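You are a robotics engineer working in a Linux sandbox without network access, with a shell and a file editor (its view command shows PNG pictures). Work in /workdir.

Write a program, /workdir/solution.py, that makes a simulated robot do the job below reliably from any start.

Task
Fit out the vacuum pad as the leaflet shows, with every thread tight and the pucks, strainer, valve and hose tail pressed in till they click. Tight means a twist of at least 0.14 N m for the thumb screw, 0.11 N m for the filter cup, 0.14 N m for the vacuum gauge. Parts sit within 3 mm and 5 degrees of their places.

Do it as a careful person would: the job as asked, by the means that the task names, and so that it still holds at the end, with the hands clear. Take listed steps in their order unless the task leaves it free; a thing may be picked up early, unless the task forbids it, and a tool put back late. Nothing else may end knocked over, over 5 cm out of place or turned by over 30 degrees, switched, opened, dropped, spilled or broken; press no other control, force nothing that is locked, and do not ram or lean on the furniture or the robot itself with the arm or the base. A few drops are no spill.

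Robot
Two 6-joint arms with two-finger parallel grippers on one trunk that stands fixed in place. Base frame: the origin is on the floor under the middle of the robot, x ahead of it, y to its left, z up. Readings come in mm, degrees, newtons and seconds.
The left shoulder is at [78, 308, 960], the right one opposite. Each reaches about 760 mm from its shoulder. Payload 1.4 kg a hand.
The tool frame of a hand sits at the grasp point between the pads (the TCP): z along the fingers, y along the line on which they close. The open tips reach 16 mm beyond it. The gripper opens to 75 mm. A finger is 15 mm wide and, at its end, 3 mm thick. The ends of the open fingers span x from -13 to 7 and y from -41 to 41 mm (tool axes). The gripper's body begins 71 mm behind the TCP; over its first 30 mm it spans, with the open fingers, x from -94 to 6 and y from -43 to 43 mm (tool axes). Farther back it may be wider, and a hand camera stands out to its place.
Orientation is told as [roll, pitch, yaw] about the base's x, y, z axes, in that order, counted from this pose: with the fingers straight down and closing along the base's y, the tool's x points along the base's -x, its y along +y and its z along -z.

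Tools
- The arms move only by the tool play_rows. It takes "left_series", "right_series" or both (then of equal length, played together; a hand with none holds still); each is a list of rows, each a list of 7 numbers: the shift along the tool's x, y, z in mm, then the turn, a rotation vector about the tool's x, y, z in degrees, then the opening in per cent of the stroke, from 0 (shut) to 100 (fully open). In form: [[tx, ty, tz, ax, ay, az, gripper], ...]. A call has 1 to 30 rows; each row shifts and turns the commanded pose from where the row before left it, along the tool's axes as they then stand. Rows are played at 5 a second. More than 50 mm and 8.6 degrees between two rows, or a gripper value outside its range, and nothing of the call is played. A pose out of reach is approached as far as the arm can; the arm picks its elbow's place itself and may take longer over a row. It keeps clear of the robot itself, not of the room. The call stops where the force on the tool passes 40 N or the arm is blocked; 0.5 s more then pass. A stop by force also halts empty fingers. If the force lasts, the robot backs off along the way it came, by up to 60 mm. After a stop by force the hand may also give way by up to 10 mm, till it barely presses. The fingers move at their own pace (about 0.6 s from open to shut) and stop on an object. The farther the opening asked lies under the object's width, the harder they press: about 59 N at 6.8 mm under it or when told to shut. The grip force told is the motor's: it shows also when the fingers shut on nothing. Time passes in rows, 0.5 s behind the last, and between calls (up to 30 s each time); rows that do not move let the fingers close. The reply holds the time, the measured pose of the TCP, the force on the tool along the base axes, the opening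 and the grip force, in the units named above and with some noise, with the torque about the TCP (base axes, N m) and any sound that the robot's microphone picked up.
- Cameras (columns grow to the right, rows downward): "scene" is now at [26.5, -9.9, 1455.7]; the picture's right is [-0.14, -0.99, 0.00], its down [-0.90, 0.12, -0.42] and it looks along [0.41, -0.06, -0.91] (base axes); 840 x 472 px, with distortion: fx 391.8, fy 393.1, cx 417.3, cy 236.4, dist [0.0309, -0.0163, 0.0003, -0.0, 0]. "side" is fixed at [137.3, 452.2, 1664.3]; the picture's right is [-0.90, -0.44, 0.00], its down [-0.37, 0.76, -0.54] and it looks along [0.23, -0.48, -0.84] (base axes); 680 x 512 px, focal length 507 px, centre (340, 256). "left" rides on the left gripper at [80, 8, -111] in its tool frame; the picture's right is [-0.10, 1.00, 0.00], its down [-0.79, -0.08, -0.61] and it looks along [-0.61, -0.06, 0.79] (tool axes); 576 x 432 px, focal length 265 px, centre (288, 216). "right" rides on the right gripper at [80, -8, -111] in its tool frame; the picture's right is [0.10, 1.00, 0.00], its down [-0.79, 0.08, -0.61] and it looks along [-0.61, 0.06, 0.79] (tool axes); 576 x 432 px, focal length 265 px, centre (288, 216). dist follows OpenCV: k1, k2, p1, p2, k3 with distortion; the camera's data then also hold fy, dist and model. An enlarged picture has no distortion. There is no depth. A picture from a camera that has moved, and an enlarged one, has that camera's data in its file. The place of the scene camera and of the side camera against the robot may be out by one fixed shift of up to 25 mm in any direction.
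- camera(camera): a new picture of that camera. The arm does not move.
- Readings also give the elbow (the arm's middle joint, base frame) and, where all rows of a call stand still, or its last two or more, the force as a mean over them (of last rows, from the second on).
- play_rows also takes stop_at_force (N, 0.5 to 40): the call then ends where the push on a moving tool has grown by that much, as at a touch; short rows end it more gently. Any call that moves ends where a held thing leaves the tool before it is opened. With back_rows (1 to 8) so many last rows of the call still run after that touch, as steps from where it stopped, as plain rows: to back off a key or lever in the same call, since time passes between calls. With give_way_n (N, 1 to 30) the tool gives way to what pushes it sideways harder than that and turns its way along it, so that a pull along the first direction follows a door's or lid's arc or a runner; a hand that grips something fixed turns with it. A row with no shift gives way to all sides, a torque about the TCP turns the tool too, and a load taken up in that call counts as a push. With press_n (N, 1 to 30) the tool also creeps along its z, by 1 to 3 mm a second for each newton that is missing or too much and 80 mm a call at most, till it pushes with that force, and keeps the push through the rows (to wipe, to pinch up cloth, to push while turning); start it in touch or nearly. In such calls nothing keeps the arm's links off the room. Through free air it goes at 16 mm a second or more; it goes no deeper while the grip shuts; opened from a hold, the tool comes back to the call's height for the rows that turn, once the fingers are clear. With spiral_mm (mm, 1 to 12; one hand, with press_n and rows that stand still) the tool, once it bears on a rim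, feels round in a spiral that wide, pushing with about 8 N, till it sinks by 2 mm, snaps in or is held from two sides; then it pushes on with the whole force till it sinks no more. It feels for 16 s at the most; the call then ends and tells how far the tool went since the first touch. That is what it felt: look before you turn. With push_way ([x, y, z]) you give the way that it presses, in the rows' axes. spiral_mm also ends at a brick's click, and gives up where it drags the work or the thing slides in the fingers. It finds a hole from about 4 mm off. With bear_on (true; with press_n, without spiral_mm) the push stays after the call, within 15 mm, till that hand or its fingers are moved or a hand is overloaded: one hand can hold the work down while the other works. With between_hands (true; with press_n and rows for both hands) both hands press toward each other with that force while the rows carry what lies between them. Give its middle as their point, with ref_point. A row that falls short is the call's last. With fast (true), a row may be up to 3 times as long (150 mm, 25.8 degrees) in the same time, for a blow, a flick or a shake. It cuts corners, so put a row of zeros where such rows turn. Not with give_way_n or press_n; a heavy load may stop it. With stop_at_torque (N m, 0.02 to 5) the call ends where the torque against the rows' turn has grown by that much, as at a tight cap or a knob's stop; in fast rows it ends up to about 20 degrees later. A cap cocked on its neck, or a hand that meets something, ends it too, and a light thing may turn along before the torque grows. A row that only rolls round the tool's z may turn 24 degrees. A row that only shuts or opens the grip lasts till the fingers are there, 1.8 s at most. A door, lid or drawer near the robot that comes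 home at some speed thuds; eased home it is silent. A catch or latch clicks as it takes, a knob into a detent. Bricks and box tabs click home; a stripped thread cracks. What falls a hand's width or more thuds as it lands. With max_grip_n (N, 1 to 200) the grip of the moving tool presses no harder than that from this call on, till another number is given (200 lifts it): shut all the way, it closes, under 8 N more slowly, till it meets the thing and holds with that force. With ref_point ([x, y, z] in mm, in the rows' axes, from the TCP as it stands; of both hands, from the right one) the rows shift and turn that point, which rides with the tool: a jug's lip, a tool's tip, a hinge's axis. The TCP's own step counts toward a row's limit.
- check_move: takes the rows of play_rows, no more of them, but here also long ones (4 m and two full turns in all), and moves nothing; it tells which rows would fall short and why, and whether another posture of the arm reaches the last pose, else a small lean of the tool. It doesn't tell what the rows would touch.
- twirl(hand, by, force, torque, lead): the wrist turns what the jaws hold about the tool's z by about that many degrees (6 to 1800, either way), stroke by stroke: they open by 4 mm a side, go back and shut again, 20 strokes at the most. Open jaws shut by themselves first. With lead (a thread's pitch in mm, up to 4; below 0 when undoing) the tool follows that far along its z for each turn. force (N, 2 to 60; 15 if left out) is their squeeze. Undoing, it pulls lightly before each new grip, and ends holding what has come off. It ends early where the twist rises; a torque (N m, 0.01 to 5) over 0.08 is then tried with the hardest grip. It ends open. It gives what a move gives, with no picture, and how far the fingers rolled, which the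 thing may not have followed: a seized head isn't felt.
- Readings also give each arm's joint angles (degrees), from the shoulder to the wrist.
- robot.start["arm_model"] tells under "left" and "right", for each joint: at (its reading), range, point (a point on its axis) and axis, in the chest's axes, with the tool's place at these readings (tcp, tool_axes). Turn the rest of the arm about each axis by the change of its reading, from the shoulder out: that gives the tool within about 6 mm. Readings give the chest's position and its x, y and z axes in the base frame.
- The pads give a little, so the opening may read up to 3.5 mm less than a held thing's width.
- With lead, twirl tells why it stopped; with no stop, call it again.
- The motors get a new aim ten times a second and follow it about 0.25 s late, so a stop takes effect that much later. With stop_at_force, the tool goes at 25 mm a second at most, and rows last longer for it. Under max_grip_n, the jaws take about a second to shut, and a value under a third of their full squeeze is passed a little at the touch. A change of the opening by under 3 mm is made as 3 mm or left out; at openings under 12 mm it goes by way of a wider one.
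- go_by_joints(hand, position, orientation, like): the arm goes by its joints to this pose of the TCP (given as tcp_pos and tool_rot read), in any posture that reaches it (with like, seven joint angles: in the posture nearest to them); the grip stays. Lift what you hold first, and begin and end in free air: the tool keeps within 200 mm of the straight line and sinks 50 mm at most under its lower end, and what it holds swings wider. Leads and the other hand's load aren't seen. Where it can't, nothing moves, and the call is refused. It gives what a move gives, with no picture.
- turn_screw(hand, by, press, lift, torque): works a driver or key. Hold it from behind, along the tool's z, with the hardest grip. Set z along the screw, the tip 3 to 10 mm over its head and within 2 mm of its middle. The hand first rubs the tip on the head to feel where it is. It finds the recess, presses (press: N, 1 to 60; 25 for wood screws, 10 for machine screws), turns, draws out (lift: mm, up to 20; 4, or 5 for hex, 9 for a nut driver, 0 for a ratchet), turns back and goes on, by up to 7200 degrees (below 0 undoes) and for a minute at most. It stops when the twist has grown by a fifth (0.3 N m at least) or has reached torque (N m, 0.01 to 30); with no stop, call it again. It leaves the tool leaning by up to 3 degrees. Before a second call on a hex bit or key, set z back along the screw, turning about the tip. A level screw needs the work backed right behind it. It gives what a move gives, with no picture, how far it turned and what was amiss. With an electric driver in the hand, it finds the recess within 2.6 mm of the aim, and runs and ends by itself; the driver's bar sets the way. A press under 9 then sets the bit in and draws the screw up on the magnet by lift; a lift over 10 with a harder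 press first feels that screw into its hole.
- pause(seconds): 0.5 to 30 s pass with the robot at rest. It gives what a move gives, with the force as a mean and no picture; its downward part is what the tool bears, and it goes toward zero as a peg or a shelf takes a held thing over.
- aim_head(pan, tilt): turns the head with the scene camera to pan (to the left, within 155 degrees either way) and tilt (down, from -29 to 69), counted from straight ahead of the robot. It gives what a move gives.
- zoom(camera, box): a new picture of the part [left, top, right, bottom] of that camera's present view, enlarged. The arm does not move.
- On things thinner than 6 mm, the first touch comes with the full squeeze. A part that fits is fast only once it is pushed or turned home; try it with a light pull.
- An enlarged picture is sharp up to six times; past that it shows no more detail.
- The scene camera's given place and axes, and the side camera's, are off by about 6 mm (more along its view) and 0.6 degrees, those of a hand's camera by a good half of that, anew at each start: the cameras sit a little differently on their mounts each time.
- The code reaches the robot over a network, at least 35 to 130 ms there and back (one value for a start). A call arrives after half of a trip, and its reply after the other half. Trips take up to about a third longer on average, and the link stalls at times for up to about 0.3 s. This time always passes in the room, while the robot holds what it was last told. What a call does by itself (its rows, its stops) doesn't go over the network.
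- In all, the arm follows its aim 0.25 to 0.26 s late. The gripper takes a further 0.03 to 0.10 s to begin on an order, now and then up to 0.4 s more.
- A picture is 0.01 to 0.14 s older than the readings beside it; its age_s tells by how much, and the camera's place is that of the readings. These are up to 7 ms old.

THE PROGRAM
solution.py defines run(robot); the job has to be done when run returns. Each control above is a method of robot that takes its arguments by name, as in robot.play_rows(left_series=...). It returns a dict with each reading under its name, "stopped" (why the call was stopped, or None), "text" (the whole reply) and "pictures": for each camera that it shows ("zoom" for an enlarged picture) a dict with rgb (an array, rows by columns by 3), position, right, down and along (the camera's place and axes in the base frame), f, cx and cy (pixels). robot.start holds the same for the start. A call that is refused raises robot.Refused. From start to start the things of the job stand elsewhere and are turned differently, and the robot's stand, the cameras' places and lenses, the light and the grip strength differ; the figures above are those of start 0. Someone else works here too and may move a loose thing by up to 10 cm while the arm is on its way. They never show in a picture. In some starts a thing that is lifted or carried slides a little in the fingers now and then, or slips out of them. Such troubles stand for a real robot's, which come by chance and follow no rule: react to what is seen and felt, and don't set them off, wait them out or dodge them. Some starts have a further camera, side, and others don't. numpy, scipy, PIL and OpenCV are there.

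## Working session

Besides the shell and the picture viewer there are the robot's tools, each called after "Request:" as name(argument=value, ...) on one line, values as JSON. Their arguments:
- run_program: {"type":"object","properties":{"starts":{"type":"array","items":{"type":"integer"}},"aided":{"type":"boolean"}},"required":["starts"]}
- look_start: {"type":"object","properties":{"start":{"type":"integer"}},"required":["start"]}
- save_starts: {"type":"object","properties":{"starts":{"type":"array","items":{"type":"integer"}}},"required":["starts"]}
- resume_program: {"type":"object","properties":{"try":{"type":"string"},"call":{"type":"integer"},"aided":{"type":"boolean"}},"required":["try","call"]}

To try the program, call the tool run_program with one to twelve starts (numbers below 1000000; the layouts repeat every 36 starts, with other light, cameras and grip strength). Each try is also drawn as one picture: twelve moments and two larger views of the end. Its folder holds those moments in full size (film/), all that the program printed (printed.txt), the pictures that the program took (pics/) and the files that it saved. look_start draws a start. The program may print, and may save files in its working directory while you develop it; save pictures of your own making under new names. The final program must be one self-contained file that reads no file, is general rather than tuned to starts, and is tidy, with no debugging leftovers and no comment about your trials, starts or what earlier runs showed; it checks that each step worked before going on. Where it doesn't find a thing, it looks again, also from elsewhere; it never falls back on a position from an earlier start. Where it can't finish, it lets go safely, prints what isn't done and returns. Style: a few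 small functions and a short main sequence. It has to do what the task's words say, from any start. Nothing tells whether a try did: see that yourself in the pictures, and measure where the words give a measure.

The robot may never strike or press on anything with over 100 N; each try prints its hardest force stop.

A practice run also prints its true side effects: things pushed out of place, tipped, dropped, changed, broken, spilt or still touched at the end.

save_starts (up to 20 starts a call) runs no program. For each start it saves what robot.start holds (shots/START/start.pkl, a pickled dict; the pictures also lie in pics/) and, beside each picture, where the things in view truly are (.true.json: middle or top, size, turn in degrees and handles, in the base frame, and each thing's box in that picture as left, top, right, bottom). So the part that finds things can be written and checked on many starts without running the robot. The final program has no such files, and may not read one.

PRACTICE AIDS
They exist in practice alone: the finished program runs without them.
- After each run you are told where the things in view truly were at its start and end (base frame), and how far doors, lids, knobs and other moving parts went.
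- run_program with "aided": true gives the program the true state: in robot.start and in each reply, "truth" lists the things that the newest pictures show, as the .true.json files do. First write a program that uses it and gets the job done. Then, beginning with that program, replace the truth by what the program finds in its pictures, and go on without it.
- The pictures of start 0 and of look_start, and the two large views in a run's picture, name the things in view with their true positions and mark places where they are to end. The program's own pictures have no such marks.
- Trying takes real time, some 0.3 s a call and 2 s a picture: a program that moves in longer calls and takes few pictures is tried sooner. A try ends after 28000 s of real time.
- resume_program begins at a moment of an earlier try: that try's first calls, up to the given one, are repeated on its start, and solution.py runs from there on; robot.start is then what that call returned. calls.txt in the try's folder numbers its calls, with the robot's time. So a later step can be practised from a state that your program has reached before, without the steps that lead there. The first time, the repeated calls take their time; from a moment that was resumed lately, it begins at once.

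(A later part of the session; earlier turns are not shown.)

```bash
cd /workdir; cat dev/ex.py; cat build.py; cat dev/ed.py; cat sh.py; ls runs | tail -30
```

```text
import sys,time,os,traceback,copy; sys.path.insert(0,'/workdir/dev')
import lib
from lib import *
from dbg import *
np.set_printoptions(precision=1,suppress=True,linewidth=200)
def start_no(): return int(os.getcwd().split('start')[-1].split('_')[0])
NS=[0]
def slim(v):
    v=copy.copy(v); v.rgb=v.rgb.astype(np.float16); return v
def _shot(label,view,things,others=(),crop=None,thing=None,head=None):
    NS[0]+=1; os.makedirs('sh',exist_ok=True); name='sh/%03d_%s'%(NS[0],label.replace(' ','_')); note('   #%d'%NS[0],label)
    cv2.imwrite(name+'.jpg',overlay(view,things,others,crop=crop,up=1 if crop is None else 400)[...,::-1])
    if label!='survey': pickle.dump(dict(view=slim(view),things=[(t.kind,t.T) for t in things],others=[(t.kind,t.T,[k for k in FINGERS if FINGERS[k] is t.shape]) for t in others],thing=thing and (thing.kind,thing.T)),open(name+'.pkl','wb'))
def load_shot(f):
    d=pickle.load(open(f,'rb')); v=d['view']; v.rgb=v.rgb.astype(np.float32)
    return v,[Thing(*t) for t in d['things']],[Thing(k,T,FINGERS[w[0]] if w else None) for k,T,w in d['others']],d['thing'] and Thing(*d['thing'])
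def safe(f):
    def run(robot):
        LOG[0]=open('log.txt','w'); SHOT[0]=_shot; t0=time.process_time()
        try: f(Log(robot,False))
        except Exception as e:
            m=('ERR',repr(e),[(x.lineno,x.name) for x in traceback.extract_tb(e.__traceback__)[1:]]); print(*m); note(*m)
        print('cpu',round(time.process_time()-t0))
    return run
def dump(b,path):
    R=b.link.robot; b.link.robot=None; vs=b.view,b.overview; b.view,b.overview=map(slim,vs)
    pickle.dump(b,open(path,'wb')); b.link.robot=R; b.view,b.overview=vs
    if R: note('checkpoint',path,'call',R.n)
def undump(path,robot=None):
    b=pickle.load(open(path,'rb'))
    for v in b.view,b.overview: v.rgb=v.rgb.astype(np.float32)
    for t in b.things(): t.shape=SHAPES[t.kind]
    b.__dict__.setdefault('doubted',[]); b.link.robot=robot
    if robot and 'left_tcp_pos' in robot.start: b.link.reply=robot.start
    return b
def begin(robot):
    b=Bench(robot); b.open(); b.find_parts(b.view); shot('survey',b.view,b.things(b.leaflet))
    for h,bd in zip(b.hands,b.boards): b.calibrate(h,bd)
    return b
def jobs(b,which=None,tries=3,stop=False):
    if not hasattr(b,'seats'): b.seats=leaflet_steps()
    for k,seat in enumerate(b.seats):
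        if seat.done or which is not None and k not in which: continue
        t=b.link.reply['time']; note('=====',k,seat.kind,t); ok=persist(b,fit_part,seat,tries=tries); print(k,seat.kind[:5],'ok' if ok else 'FAIL',round(b.link.reply['time']-t),end='; ')
        if not ok and (stop or k==0): return
import glob,sys
src=''.join(open(f).read() for f in sorted(glob.glob('/workdir/src/*.py')))
open('/workdir/dev/lib.py','w').write(src)
import sys
def sub(f,a,b,n=1):
    p='/workdir/src/'+[x for x in __import__('os').listdir('/workdir/src') if x.startswith(f)][0]; s=open(p).read()
    assert s.count(a)==n,(f,s.count(a),a[:70]); open(p,'w').write(s.replace(a,b))
def between(f,a,z,b):
    p='/workdir/src/'+[x for x in __import__('os').listdir('/workdir/src') if x.startswith(f)][0]; s=open(p).read()
    assert s.count(a)==1,(f,s.count(a),a[:70]); i=s.index(a); j=s.index(z,i+len(a)) if z else len(s); open(p,'w').write(s[:i]+b+s[j:])
import sys,glob,cv2,numpy as np
sys.path.insert(0,'/workdir/dev')
from ex import *
# sh.py run size n n n  (n may be 12c for a crop on the last thing)
run=sorted(glob.glob(f'/workdir/runs/*{sys.argv[1]}*'))[-1]; size=int(sys.argv[2]); ims=[]; lab=[]
for a in sys.argv[3:]:
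    f=glob.glob(run+'/sh/%03d_*.jpg'%int(a.rstrip('c')))[0]
    if a.endswith('c'):
        v,th,o,_=load_shot(f[:-3]+'pkl'); im=overlay(v,th,o,crop=(th[-1].middle(),th[-1].shape.radius+6),up=size)
    else:
        im=cv2.imread(f)[...,::-1]; k=size/max(im.shape[:2]); im=cv2.resize(im,None,fx=k,fy=k,interpolation=cv2.INTER_AREA)
    ims.append(im); lab.append(os.path.basename(f)[:-4])
sheet(ims,max(1,1900//size),labels=lab)
020_start3
020_start8
021_start8
022_start8
023_start8
024_start8
025_start8
026_start8
027_start8
028_start8
029_start1
030_start1
031_start1
031_start10
031_start12
031_start13
031_start14
031_start15
031_start2
031_start4
032_start4
033_start4
033_start8
034_start12
034_start8
035_start44
035_start8
036_start8
037_start44
038_start44
```

```bash
cd /workdir; grep -n "=====" runs/034_start8/log.txt; awk '/===== 14/,0' runs/034_start8/log.txt | cut -c1-170 | grep -v "^   #" | head -150
```

```text
25:===== 0 manifold 125.5
42:===== 1 screw 161.7
85:===== 2 screw 326.2
127:===== 3 puck 407.3
182:===== 4 puck 502.3
219:===== 5 puck 573.6
275:===== 6 puck 677.4
358:===== 7 strainer 840.2
393:===== 8 long strip 895.1
405:===== 9 short strip 924.5
433:===== 10 short strip 1015.7
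484:===== 11 long strip 1133.8
495:===== 12 fence 1172.4
537:===== 13 cartridge 1258.9
566:===== 14 cup 1319.0
632:===== 15 gauge 1432.0
652:===== 16 hose tail 1482.2
684:===== 17 valve 1547.7
===== 14 cup 1319.0
 rest/lean 0.78 0.78 0.27 [-0.  -0.   0.2]
 seen cup 0.78 [ 1.1 -1.3 -0.2] 0.24
take cup right 2.19 tilt 0.24 36.0 52.0
 seen cup 0.74 [-0.5  0.4 -0. ] 0.3
 grip 35.3 [ 0.3 -1.1  1.9  0.2  0.   0.1]
 held 0.73 [-1.   1.4  0.4 -1.8 -0.7  0. ]
arrive cup 0.38 tilt 2.03
 work manifold 0.69 [-0.6  1.1 -0.4 -0.1  0.   0.2]
 held 0.51 [-1.2  1.7  0.3  3.9  1.2 -0. ]
  peck 30 [0. 0.] [-1.  -1.5 22.8  0.1  0.2  0.4] 0.1
  peck 6 [0. 0.] [-1.4 -1.3  7.1  0.   0.1 -0.1] 6.1
  peck 6 [-0.3  0.3] [ 1.3 -1.6  6.7 -0.2 -0.4  0. ] 7.8
  peck 6 [ 0.1 -0.6] [ 1.3 -1.9  6.6 -0.2 -0.4 -0.2] 8.1
  peck 6 [0.5 0.6] [ 0.8 -0.8  6.4 -0.2 -0.4  0. ] 7.3
  peck 6 [-0.9 -0.2] [ 0.7 -0.9  6.4 -0.2 -0.4  0. ] 8.5
  peck 6 [ 0.8 -0.5] [ 0.8 -0.8  6.4 -0.2 -0.3  0.1] 6.8
 work manifold 0.66 [ 0.  -0.8 -0.1 -0.   0.1 -0.3]
 held 0.58 [ 0.9 -0.8 -0.3 -2.7 -0.9  0. ]
  peck 6 [-0.3  1.1] [-1.4  2.2  6.9 -0.3 -0.2 -0.1] 6.7
  peck 6 [-0.5 -1.1] [-0.3 -0.7  7.2 -0.4 -0.2  0.3] 6.6
  peck 6 [1.2 0.4] [ 0.1 -0.3  7.2 -0.4 -0.  -0.2] 6.6
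  peck 6 [-1.2  0.5] [-0.2 -0.1  7.1 -0.5 -0.2 -0.2] 8.0
  peck 6 [ 0.6 -1.3] [ 0.2 -0.3  7.1 -0.3  0.   0.2] 7.7
  peck 6 [0.4 1.4] [-0.2  0.4  7.1 -0.5  0.   0. ] 8.1
  peck 6 [-1.4 -0.8] [-0.2 -0.7  7.  -0.5 -0.1 -0.1] 9.7
 work manifold 0.65 [ 0.3 -0.1  0.4 -0.   0.  -0.1]
 held 0.64 [ 0.1 -0.1 -0.3 -3.7 -1.3  0. ]
  peck 6 [ 1.6 -0.4] [ 2.4  0.5  8.1 -0.5 -0.6  0. ] 9.6
  peck 6 [-1.   1.4] [-2.9 -0.1  7.3 -0.5  0.2 -0.1] 9.0
  peck 6 [-0.2 -1.7] [ 1.1  1.4  6.2  0.2 -0.2  0.3] 6.2
  peck 6 [1.4 1.2] [ 1.7  2.4  5.8  0.2 -0.3 -0.1] 4.4
  peck 6 [-1.9  0.1] [-0.8  1.2  5.6  0.3 -0.4  0.1] 6.4
  peck 6 [ 1.4 -1.3] [-0.2  0.3  5.8  0.4  0.   0.3] 7.9
  peck 6 [-0.1  2. ] [-0.6  1.8  5.8  0.3 -0.   0. ] 5.5
 work manifold 0.66 [-0.5 -1.1 -0.3 -0.   0.  -0. ]
 held 0.62 [-0.3  2.1  0.1  0.5  0.1 -0. ]
  peck 6 [-1.3 -1.5] [-2.7 -2.5  7.2 -0.3  0.2  0.2] 8.0
  peck 6 [2.  0.3] [ 0.3 -0.6  6.6 -0.3  0.5  0.1] 8.5
  peck 6 [-1.7  1.2] [-0.1 -0.1  6.3 -0.3  0.3  0.2] 8.5
  peck 6 [ 0.5 -2.1] [ 0.3 -0.7  6.4 -0.2  0.2  0.2] 8.8
  peck 6 [1.1 1.9] [-0.3 -0.1  6.4 -0.3  0.2  0.2] 8.9
  peck 6 [-2.1 -0.7] [-0.2 -0.1  6.4 -0.2  0.   0.3] 9.3
  peck 6 [ 2.1 -1. ] [-0.1 -0.1  6.3 -0.1  0.   0.3] 7.6
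 work manifold 0.67 [-0.2  0.3  0.  -0.   0.1 -0. ]
 held 0.62 [-0.2 -0.4 -0.6 -1.7 -0.5  0. ]
  peck 6 [-0.9  2.2] [-0.7 -0.4  7.5 -0.6  0.  -0.2] 7.5
TROUBLE the cup does not find its hole 1398.5
set down 42.03 [ 344.8 -352.9  794.1] tilt 5.86 0.0
found screw 0.41 [325.   29.4  28.8] 90.06
 rest/lean 0.78 0.79 0.06 [-0.1 -0.1  0.5]
 seen cup 0.78 [-0.2 -0.6  0.3] 0.14
take cup right 2.05 tilt 0.14 36.0 52.0
 seen cup 0.75 [ 0.6 -0.8  0. ] 0.29
 grip 0 [ 2.4 -0.1  3.6 -0.2  0.4  0.1]
TROUBLE the fingers missed the cup 1432.0
===== 15 gauge 1432.0
found screw 0.41 [327.7  29.4  29.3] 89.86
 rest/lean 0.53 0.53 0.44 [ 0.  -0.5  2.5]
 seen gauge 0.53 [-0.7  2.8  0.9] 1.01
take gauge right 2.39 tilt 1.01 42.0 58.0
 seen gauge 0.54 [-0.4 -2.3  0.3] 1.0
 grip 0 [-0.5  1.1  4.  -0.4  0.   0. ]
TROUBLE the fingers missed the gauge 1459.9
found screw 0.42 [328.5  29.5  29. ] 89.72
 rest/lean 0.39 0.57 35.83 [ 1.6 -1.4  1.3]
 seen gauge 0.57 [-2.1 11.7  6.5] 35.83
take gauge right 4.56 tilt 15.83 42.0 58.0
 seen gauge 0.37 [-1.9  0.   0.1] 35.71
TROUBLE the gauge is not where it was 1482.2
===== 16 hose tail 1482.2
found gauge 0.49 [ 526.8 -313.3   26.8] 1.02
found screw 0.4 [324.3  29.4  29. ] 89.8
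 rest/lean 0.65 0.68 3.13 [-1.5 -1.2  5. ]
 seen hose tail 0.65 [ 0.2 -0.1  0.2] 0.77
take hose tail right 3.18 tilt 0.77 15.0 31.0
 seen hose tail 0.68 [ 0.7 -0.9  0. ] 0.76
 grip 13.4 [ 0.8  1.   1.9 -0.4  0.1 -0.1]
 held 0.5 [ 0.5  0.  -0.2  1.7 -0.6 -0. ]
arrive hose tail 0.36 tilt 2.14
 work manifold 0.64 [-0.   0.  -0.9 -0.  -0.   0.3]
 held 0.48 [ 0.   0.3 -0.2  0.1 -0.   0. ]
  peck 11 [0. 0.] [ 1.7 -2.3 10.9  0.2 -0.2 -0.1] 8.1
  peck 11 [-0.3  0.3] [ 0.8 -0.7 10.   0.3 -0.2 -0.1] 5.9
  peck 11 [ 0.1 -0.6] [ 3.1  0.5 10.8  0.4 -0.3 -0. ] 8.6
  peck 11 [0.5 0.6] [-0.2 -0.1  5.2  0.2  0.1  0.1] 1.2
 work manifold 0.65 [ 1.  -1.1  0.6 -0.1 -0.  -0.3]
measure hose tail 0.58 [-0.4 -0.5  2.1  0.  -0.2  0. ]
 work manifold 0.63 [-0.4 -0.3 -0.1  0.1  0.  -0.2]
  poke 4.12 [-1.5, 0.1, 4.0] [ 0.3 -2.1 -0.2] 93.07
  poke 8.25 [0.8, 0.2, 6.5] [ 0.7 -2.7 -0.2] 92.89
  poke 12.38 [-1.5, -1.1, 10.6] [ 0.7 -3.1 -0.7] 92.71
   << heard: snap
  poke 16.5 [-0.1, 0.2, 17.7] [ 0.8 -3.3 -1.3] 92.03
 work manifold 0.53 [-0.1  1.2 -0.9  0.1 -0.1  0.3]
measure hose tail 0.53 [-0.4  0.2  0.9 -0.2 -0.3  0. ]
===== 17 valve 1547.7
 rest/lean 0.76 0.83 15.34 [ 4.6 -6.5 -9.5]
 seen valve 0.76 [ 0.6 -2.6  0.2] 0.26
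take valve right 2.48 tilt 0.26 20.0 36.0
 seen valve 0.72 [ 0.9 -0.3 -0. ] 0.11
 grip 0 [ 2.2  1.2  3.4 -0.2  0.5  0.1]
TROUBLE the fingers missed the valve 1561.3
found screw 0.4 [ 313.2 -220.7   38.9] 88.76
 rest/lean 0.71 0.81 11.95 [ 1.   2.9 -0.9]
 seen valve 0.81 [ 0.7  2.7 -0.9] 11.95
take valve right 2.52 tilt 11.95 20.0 36.0
 seen valve 0.66 [ 1.5 -0.9  0. ] 11.88
 grip 18.5 [ 0.9  1.3  2.  -0.2  0.2  0.3]
 held 0.62 [ 5.4  2.   0.9  0.9 -4.5 -0. ]
arrive valve 0.49 tilt 4.22
 work manifold 0.63 [ 0.3 -0.1  0.1 -0.1 -0.1  0. ]
 held 0.57 [-0.   0.4  0.1  0.   0.   0. ]
  peck 11 [0. 0.] [ 2.1 -1.6 16.3  0.3 -0.4  0. ] 7.7
  peck 11 [-0.3  0.3] [ 1.7 -0.6 16.4  0.3 -0.4  0.1] 9.5
  peck 11 [ 0.1 -0.6] [ 1.8 -1.1 16.3  0.3 -0.4  0. ] 8.1
  peck 11 [0.5 0.6] [-1.1 -0.9  8.6 -0.1  0.2  0.1] 3.2
  peck 11 [-0.9 -0.2] [-1.2 -1.3  7.3 -0.1  0.1  0.1] 3.7
 work manifold 0.62 [ 0.9 -0.3  0.6  0.  -0.1 -0.1]
measure valve 0.71 [ 0.1  0.6  0.6 -0.1 -0.2  0. ]
 work manifold 0.68 [-0.9  1.5  0.2 -0.1 -0.   0.3]
  poke 4.12 [-0.6, -0.3, 3.6] [ 0.8 -0.1 -0.2] 89.4
  poke 8.25 [-0.1, -0.8, 7.6] [ 0.9 -0.4 -0.5] 89.25
  poke 12.38 [-1.8, -0.2, 10.6] [ 0.6  0.1 -0.6] 88.73
  poke 16.5 [0.7, 0.5, 15.3] [ 1.7 -0.2 -0.8] 88.11
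   << heard: snap
  poke 20.62 [-1.9, 0.4, 17.9] [-0.1 -0.6 -1. ] 87.33
 work manifold 0.68 [ 0.6 -1.3 -0.2 -0.1 -0.  -0.3]
measure valve 0.77 [-0.6  0.4 -0.9 -0.   0.2  0. ]
```

View /workdir/start0/pics/000_scene.png

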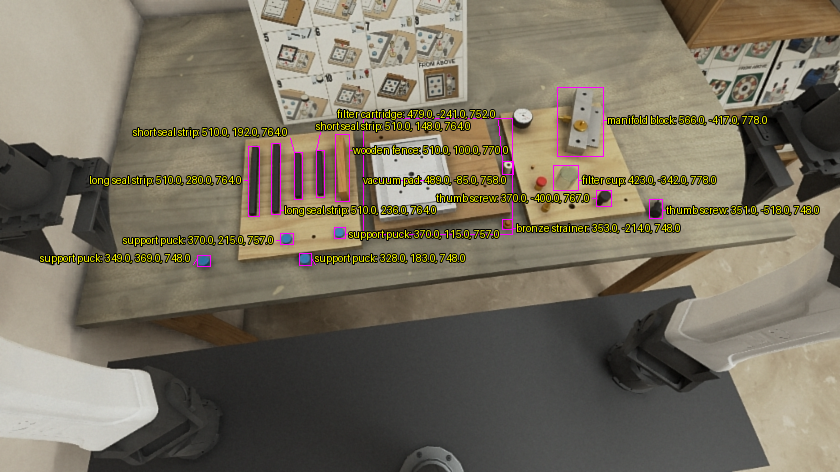

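```bash
cd /workdir; awk '/===== 1 /,/===== 3 /' runs/034_start12/log.txt | cut -c1-190 | grep -v "^   #" | head -90; awk '/===== 1 /,/===== 3 /' runs/034_start8/log.txt | cut -c1-190 | grep "stroke\|measure"
```

```text
===== 1 screw 160.8
 rest/lean 0.18 0.23 164.8 [-0.6 -0.1 -7.9]
 seen screw 0.18 [-0.5 -3.7 -1.9] 0.13
TROUBLE the screw is not where it was 165.0
found screw 0.43 [ 308.5 -339.7   28.8] 0.46
 rest/lean 0.48 0.5 5.68 [ 1.  -0.1  3.2]
 seen screw 0.48 [-0.2 -1.2 -1.8] 0.03
take screw right 2.35 tilt 0.03 22.0 38.0
 seen screw 0.61 [ 0.5 -2.4  0. ] 0.31
 grip 21.3 [ 1.6 -2.4  1.5  0.3  0.2 -0. ]
 held 0.54 [-0.4 -0.3  0.2 -0.7 -0.3  0. ]
arrive screw 0.41 tilt 0.99
 work pad 0.7 [ 0.1  0.2 -0.4 -0.  -0.   0. ]
 held 0.64 [ 0.5  0.  -0.  -0.5 -0.2  0. ]
  peck 14 [0. 0.] [-1.2 -0.   9.2  0.1 -0.2 -0.2] 0.9
  peck 8 [0. 0.] [-0.4  0.2  6.7 -0.  -0.1  0. ] 6.1
  peck 8 [-0.3  0.3] [-0.3  0.6  3.2  0.2 -0.3  0.1] 3.1
 work pad 0.69 [ 0.5 -0.8  0.8  0.1  0.1 -0. ]
measure screw 0.73 [ 0.2 -0.5  6.2  0.  -0.   0. ]
 work pad 0.6 [ 0.7  0.1 -0.6 -0.1 -0.2 -0. ]
measure screw 0.68 [-0.4  0.3  3.9 -0.  -0.   0. ]
strokes right 21
  stroke 222.8 20.6 [   1.2    1.1    1.4   -0.7    0.2 -159.8] 0.02 
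  stroke 231.5 21.0 [  -0.2    0.4    1.4   -0.5   -0.2 -160.5] 0.05 
  stroke 241.2 21.0 [   0.2    0.5    2.2   -0.6    0.1 -160.1] 0.03 
  stroke 248.4 21.0 [ 1.   0.7  2.2 -0.4 -0.2 17.7] 0.01 stopped in row 4 (right hand): the torque grew by the amount asked; the commanded pose is now the measured one
  stroke 254.1 21.0 [ 0.4  1.2  2.2  0.   0.  19.2] -0.06 stopped in row 7 (right hand): the torque grew by the amount asked; the commanded pose is now the measured one
  stroke 260.7 21.0 [ 0.3  1.2  2.4 -0.3  0.  30.9] 0.04 stopped in row 9 (right hand): the torque grew by the amount asked; the commanded pose is now the measured one
 work pad 0.7 [-0.4 -0.4  0.2  0.1  0.1 -0. ]
measure screw 0.69 [ 0.2 -0.4  4.6  0.1  0.1  0. ]
TROUBLE the screw is not fast yet 264.6
===== 2 screw 264.6
 rest/lean 0.58 0.62 86.53 [-0.7  1.  -4.2]
 seen screw 0.58 [ 2.5 -2.5  2.4] 90.0
take screw right 28.18 tilt 0.0 46.0 62.0
 seen screw 0.42 [-2.2  0.4  0. ] 90.04
TROUBLE the screw is not where it was 286.9
found screw 0.52 [ 326.  -436.     8.6] 78.1
 rest/lean 0.67 0.76 76.34 [-0.3  1.2 -0.8]
 seen screw 0.76 [ 1.2 -2.5 -1.1] 76.34
TROUBLE no way to take the screw 302.8
===== 3 puck 302.8
measure screw 0.75 [ 0.1 -0.5  6.1  0.1  0.   0. ]
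   #13 measure
measure screw 0.75 [-0.4  0.4  4.4 -0.2  0.   0. ]
   #14 measure
strokes right 21
  stroke 227.3 21.0 [   2.     0.7    0.5   -0.6   -0.1 -160.2] 0.04 
  stroke 236.1 21.0 [   2.4    0.9    2.4   -0.8   -0.4 -160.3] 0.03 
  stroke 245.0 21.0 [   1.3    0.9    2.9   -0.8   -0.4 -160.2] -0.01 
  stroke 253.5 21.0 [   2.     1.2    1.6   -1.5    0.  -160.2] 0.03 
  stroke 261.7 21.0 [   3.1    1.2    2.4   -1.2    0.1 -160. ] 0.06 
  stroke 270.6 21.0 [   2.4    1.     1.8   -1.3   -0.7 -160.4] 0.03 
  stroke 279.9 21.0 [   2.2    1.4    2.3   -1.4   -0.2 -160.2] 0.05 
  stroke 289.6 21.0 [   2.4    1.2    3.1   -1.3   -0.2 -160.4] 0.02 
  stroke 298.5 21.0 [   1.8    0.9    1.7   -1.4   -0.2 -160.2] 0.02 
  stroke 307.1 21.0 [   2.9    1.6    2.9   -1.6   -0.1 -160.1] 0.05 
  stroke 316.0 21.3 [   0.3    0.4    3.6   -1.4   -0.3 -161.4] 0.12 
TROUBLE stopped in row 11 (right hand): the held thing left the tool; the commanded pose is now the measured one 326.2
measure screw 0.12 [-0.5 -0.6  2.1 -0.  -0.1  0. ]
   #20 measure
measure screw 0.13 [-0.5  0.5  3.6  0.1  0.   0. ]
   #21 measure
```

```bash
cd /workdir; cat dev/dbg.py; cat solution.py; ls dev dev/ck
```

```text
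import numpy as np, cv2, pickle
def overlay(view, things, others=(), crop=None, up=1, img=None, col=(255,0,255)):
    im=np.clip(view.rgb if img is None else img,0,255).astype(np.uint8)
    if crop is None: lo=np.zeros(2,int); hi=view.size
    else:
        c=view.project(crop[0]); r=crop[1]*view.scale(crop[0]); lo=np.clip(c-r,0,view.size-2).astype(int); hi=np.clip(c+r,lo+2,view.size).astype(int)
    im=np.ascontiguousarray(im[lo[1]:hi[1],lo[0]:hi[0]])
    if up>20: up=up/max(im.shape[:2])
    im=cv2.resize(im,None,fx=up,fy=up,interpolation=cv2.INTER_CUBIC)
    for t in things:
        px=view.edges(t,[o for o in others if o is not t])[2]
        for u in (px-lo+.5)*up-.5:
            if 0<=u[0]<im.shape[1]-1 and 0<=u[1]<im.shape[0]-1: im[int(u[1]+.5),int(u[0]+.5)]=col
    return im
def sheet(ims,cols,out='/workdir/pics/m.png',labels=None):
    H=max(i.shape[0] for i in ims);W=max(i.shape[1] for i in ims);rows=(len(ims)+cols-1)//cols
    m=np.zeros((rows*H,min(cols,len(ims))*W,3),np.uint8)
    for k,i in enumerate(ims):
        y,x=k//cols*H,k%cols*W; m[y:y+i.shape[0],x:x+i.shape[1]]=i
        if labels: cv2.putText(m,labels[k],(x+2,y+12),0,.42,(255,255,0),1,cv2.LINE_AA)
    cv2.imwrite(out,m[...,::-1])
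class Log:
    def __init__(s,robot,keep=True): s.r=robot;s.log=[];s.start=robot.start;s.Refused=robot.Refused;s.keep=keep;s.n=0
    def __getattr__(s,n):
        def f(**k):
            s.n+=1
            try: r=getattr(s.r,n)(**k)
            except s.r.Refused as e:
                print('refused',n,e); raise
            if s.keep: s.log.append((n,k,r))
            return r
        return f
    def save(s): pickle.dump((s.start,s.log),open('log.pkl','wb'))
import sys; sys.path.insert(0,'/workdir/dev')
from ex import *
@safe
def run(robot):
    link=Link(robot); H=[Hand(link,k) for k in SIDES]; h=H[1]; H[0].park(); T0=pose([360,-130,850],DOWN)@turn(Z,-20); q0=inverse(1,T0)[0]; out={}
    for j in range(5):
        h.go(T0); e=np.eye(6)[j]; lever=(forward(1,q0+.01*e)-T0)[:3,3]/.01; r=[]
        for a in [-1.5,*np.arange(-1.2,1.5,.1)]:
            h.play([forward(1,q0+a*e)]); r.append((h.read_pose()-T0)[:3,3]@lever/(lever@lever))
        r=np.array(r); note('J',j+1,lever,'steps',np.rint(np.diff(r)*100).astype(int),'lag',np.rint((np.arange(-1.2,1.5,.1)-r[1:])*100).astype(int)[-8:])
    for j in (1,2):
        h.go(T0); e=np.eye(6)[j]; lever=(forward(1,q0+.01*e)-T0)[:3,3]/.01
        for rate in (.2,.5,1,3):
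            r=[]
            for k in range(7):
                h.play([forward(1,q0+a*e) for a in [-3,-3,*np.arange(-3+rate,.01,rate),0]]); r.append((h.read_pose()-T0)[:3,3]@lever/(lever@lever))
            note('J',j+1,'rate',rate,np.rint(np.array(r)*100).astype(int))
dev:
__pycache__
cal.pkl
cal2.pkl
cal_1.0.pkl
cal_1.0.pkl2
cal_2.2.pkl
cal_2.2.pkl2
ck
conv.py
dbg.py
dims.py
ed.py
ex.py
ex_old.py
kin.py
lib.py
p1.py
src_ctx2
src_ctx4
sv0.pkl
sv1.pkl
sv10.pkl
sv11.pkl
sv2.pkl
sv3.pkl
sv4.pkl
sv5.pkl
sv6.pkl
sv7.pkl
sv8.pkl
sv9.pkl
t1.py
t10.py
t2.py
t3.py
t4.py
t5.py
t6.py
t7.py
t8.py
t9.py
truth.txt
u1.py
u2.py
u3.py
u4.py
u5.py
u6.py
u7.py
u8.py
u9.py
v1.py
v2.py
v3.py
v4.py
vis.py
w1.py
w2.py
w3.py
w4.py
w5.py
x1.py
x2.py

dev/ck:
b0.pkl
b1.pkl
b10.pkl
b11.pkl
b12.pkl
b13.pkl
b14.pkl
b15.pkl
b2.pkl
b3.pkl
b4.pkl
b5.pkl
b6.pkl
b7.pkl
b8.pkl
b9.pkl
c4.pkl
d0.pkl
d1.pkl
d10.pkl
d11.pkl
d12.pkl
d13.pkl
d14.pkl
d15.pkl
d2.pkl
d3.pkl
d4.pkl
d5.pkl
d6.pkl
d7.pkl
d8.pkl
d9.pkl
e8.pkl
s8.pkl
s8m.pkl
s8p.pkl
s8s.pkl
s8t.pkl
wide4.pkl
wide8.pkl
```

```bash
cd /workdir; grep -l twirl runs/*/calls.txt | head; for f in $(grep -l twirl runs/*/calls.txt | head -3); do d=$(dirname $f); echo $d; grep twirl $f | cut -c1-260 | head -8; tail -20 $d/printed.txt | cut -c1-400; done; grep -n "stop_at_torque" runs/034_start12/calls.txt | cut -c1-60 ; ls runs/034_start12
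```

```text
runs/004_start8/calls.txt
runs/016_start8/calls.txt
runs/004_start8
28 24.5 s twirl
left_grasp_force: 37.0
left_joint angles: [32.0, 42.1, 0.0, 68.6, 69.0, 89.8, 31.9]
left_elbow: [226.8, 196.1, 1156.0]
right_tcp_pos: [300.7, -142.8, 1007.7]
right_tool_rot: [0.4, 0.0, 0.1]
right_ft_force: [-0.3, 0.3, 1.0]
right_mean force: [0.0, -0.21, 0.14]
right_ft_torque: [0.01, 0.02, -0.01]
right_grip_width: 75.0
right_grasp_force: 0.0
right_joint angles: [28.7, 11.7, 0.0, 85.3, 82.8, 89.6, 28.6]
right_elbow: [125.1, -265.0, 1217.8]
chest position: [0.0, 0.0, 960.0]
chest axes: [[1.0, 0.0, 0.0], [0.0, 1.0, 0.0], [0.0, 0.0, 1.0]]
head pan, tilt: [-4.6, 58.8]
fingers rolled: 0.0
strokes: 0
stopped: the jaws are shut, and hold nothing
0.05274661000000003
0.14501385999999994
runs/016_start8
114 217.8 s twirl
 at grasp [-1.5   0.21  0.07 -0.09  0.19  0.  ]
 grip 35.8 54.9 
 held 0.66 [ 0.18 -0.12 -0.13 -0.25  0.14 -0.26]  [-1.3, -0.2, -6.5]
 both 0.7 [ 0.32  0.55 -0.14 -0.05 -0.3  -0.05] 0.69 [-0.1   0.02  0.1   0.1   0.    0.  ] in pad [  -1.49 -126.38    8.34    0.24   -0.56    0.06]
[ 0.56  0.36 -1.19  0.06 -0.04 -0.  ]
  spiral t 97.7 [ 425.73 -164.26  791.68] F [0.8, -0.6, -2.7] Tq [0.09, -0.02, 0.04] w 35.8 stop stopped in row 6 (right hand): it sank and bears again, or is held from two sides; the commanded pose is now the measured one the right tool went since the first touch: [-0.2, 5.5, 2.4]
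 both 0.34 [ 0.99  1.29 -0.86 -0.1   0.11 -0.27] 0.7 [ 0.44 -0.   -0.58  0.41 -1.58  0.29] in pad [  -0.96 -106.09  -12.1    -5.56   -0.57    0.08]
  rel t 100.2 [ 421.55 -166.    830.6 ] F [0.8, 0.0, -0.5] Tq [0.02, -0.01, 0.02] w 55.7 stop None 
0.3576667999290391 0.19811639359531671 [   0.69 -109.2   -17.08    0.42    0.19   -0.03]
seen screw 0.67 [ 2.94 -3.34 -1.34] 0.7
 at grasp [ 0.18 -0.53 -1.25  0.27 -0.11  0.09]
 grip 20.7 55.1 
 held 0.74 [-0.34  0.05  0.36 -0.06  0.53  0.04]  [0.6, 0.3, -0.2]
 both 0.36 [ 0.58  1.78 -0.42  0.59 -0.24 -0.12] 0.75 [-0.06 -0.01  0.14 -0.1   0.11 -0.02] in pad [ -38.09 -146.72   23.01   -0.72    0.17   40.12]
 settle [-0.11  0.09 -1.02  0.09 -0.14 -0.18]
checkpoint s8s after call 44 t 119.3
  spiral t 137.1 [ 371.56 -204.1   805.31] F [0.8, 2.1, 6.6] Tq [-0.4, -0.04, 0.0] w 20.7 stop None the right tool went since the first touch: [0.3, 2.1, -3.3]
 both 0.82 [ 0.72  0.79 -0.8  -0.69  0.23  0.  ] 0.67 [-0.23 -0.11  0.11 -0.08  0.24 -0.05] in pad [ -39.48 -144.75   -7.29    0.22    0.18   39.56]
  twirl t 217.8 [ 373.97 -200.28  822.44] F [-0.3, -0.1, 0.3] Tq [-0.03, -0.05, 0.01] w 0.0 stop the grip shut on nothing fingers rolled: 460.0 | strokes: 4
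 both 0.75 [ 0.45  1.98 -0.42 -0.75  0.08  0.07] 0.14 [-0.13  0.2  -0.08  0.02  0.02 -0.  ] in pad [ -36.6  -141.03    9.33    0.09   -2.79  122.62]
calls.txt
film
film.png
log.txt
pics
printed.txt
sh
solution.py
```

```bash
cd /workdir; awk '/===== 8 /,/===== 13 /' runs/034_start8/log.txt | cut -c1-150 | grep -v "peck\|  in \|  end \|  wall \| work " | head -90
```

```text
===== 8 long strip 895.1
   #71 inspect
 seen long strip 0.83 [ 0.1 -1.  -2.5] 4.47
take long strip left 4.3 tilt 13.1 12 28
   #72 hover
 seen long strip 0.34 [-12.4  10.6  -0. ] 4.49
TROUBLE the long strip is not where it was 905.7
found long strip 0.84 [400.2 234.6  24.3] 1.52
   #73 survey
   #74 inspect
 seen long strip 0.91 [-0.8 -1.4 -8.6] 9.35
TROUBLE no way to take the long strip 924.5
===== 9 short strip 924.5
   #75 survey
   #76 inspect
 seen short strip 0.86 [-0.5 -0.1 -5.1] 7.68
take short strip left 6.31 tilt 17.61 12 28
   #77 hover
 seen short strip 0.87 [ 2.3  0.1 -0.1] 7.01
 grip 10.4 [ 1.8  0.  -2.1 -0.1  0.5  0. ]
 held 0.85 [0.5 0.3 1.1 0.  5.3 0. ]
arrive short strip 1.31 tilt 14.83
 held 0.81 [-0.5 -0.   0.1  0.  -1.3 -0. ]
   #78 aim
   << heard: pop
  laid [-35.8 -28.1  -0.6   4.4  -6.4   0.8]
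TROUBLE the left arm did not get to its aim 994.2
found screw 0.42 [321.3  29.2  29. ] 90.04
   #79 survey
measure short strip 0.21 [ 3.6 -3.   2.1  0.3 -0.  -0. ]
   #80 measure
measure short strip 0.15 [ 1.8 -3.8 -0.3 -0.1  0.2  0.1]
   #81 measure
TROUBLE the short strip is not on its seat 1015.7
===== 10 short strip 1015.7
found short strip 0.79 [382.4 -10.5  43.8] 1.78
found screw 0.44 [325.9  29.4  29. ] 89.46
   #82 survey
   #83 inspect
 seen short strip 0.85 [-1.2  0.7 -2.5] 4.46
take short strip left 3.85 tilt 4.46 12 28
   #84 hover
 seen short strip 0.87 [0.3 0.6 0.1] 4.14
 grip 10.4 [ 0.3  0.5  0.3 -0.1  0.2 -0.1]
 held 0.83 [ 2.6  0.3 -0.9 -0.   1.7  0.1]
arrive short strip 0.42 tilt 1.66
 held 0.83 [ 0.   0.  -0.1  0.  -0.   0.1]
   #85 aim
  laid [ 7.6  5.5  1.4  1.  -1.6 -0.1]
measure short strip 0.74 [-1.5  0.8  9.7 -0.5  0.4 -0. ]
   #86 measure
measure short strip 0.88 [ 6.8  0.7  2.  -0.2 -2.  -0.2]
   #87 measure
TROUBLE the short strip is not on its seat 1071.2
found short strip 0.69 [257.5 -67.4  44. ] 6.73
found screw 0.44 [326.3  29.3  29.2] 89.85
   #88 survey
   #89 inspect
 seen short strip 0.9 [-0.6  0.  -3.4] 19.26
take short strip right 11.33 tilt 19.26 12 19
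   #90 hover
 seen short strip 0.8 [ 0.3 -0.5  0.1] 19.33
 grip 11.8 [ 1.5 -0.1 -0.2 -0.1  0.2  0.2]
 held 0.82 [ 1.  -0.7  1.6  0.  -4.1 -0.2]
arrive short strip 0.45 tilt 4.55
 held 0.83 [-0.3  0.1 -1.4  0.1  4.7  0.3]
   #91 aim
  laid [ 4.2  0.3  0.4 -0.1 -0.7 -0.1]
measure short strip 0.81 [ 4.7  0.5  8.7 -0.3 -1.7  0.1]
   #92 measure
measure short strip 0.78 [ 5.5  0.9 13.  -1.6 -0.4  0. ]
   #93 measure
TROUBLE the short strip is not on its seat 1133.8
===== 11 long strip 1133.8
found screw 0.44 [321.8  29.2  29. ] 90.12
   #94 survey
   #95 inspect
 seen long strip 0.87 [-2.1  0.3 -3.6] 10.74
TROUBLE no way to take the long strip 1153.6
found screw 0.43 [321.9  29.2  28.9] 89.93
   #96 survey
   #97 inspect
 seen long strip 0.89 [-2.8 -3.1 -1.6] 10.7
TROUBLE no way to take the long strip 1172.4
===== 12 fence 1172.4
found screw 0.43 [321.7  29.2  29.2] 89.93
   #98 survey
   #99 inspect
 seen fence 0.78 [ 0.7 -0.9 -5.2] 7.25
take fence left 3.23 tilt 17.25 16 32
```

```bash
cd /workdir; python3 sh.py 034_start8 620 71 72 74 76 77 78
```

```text
(no output)
```

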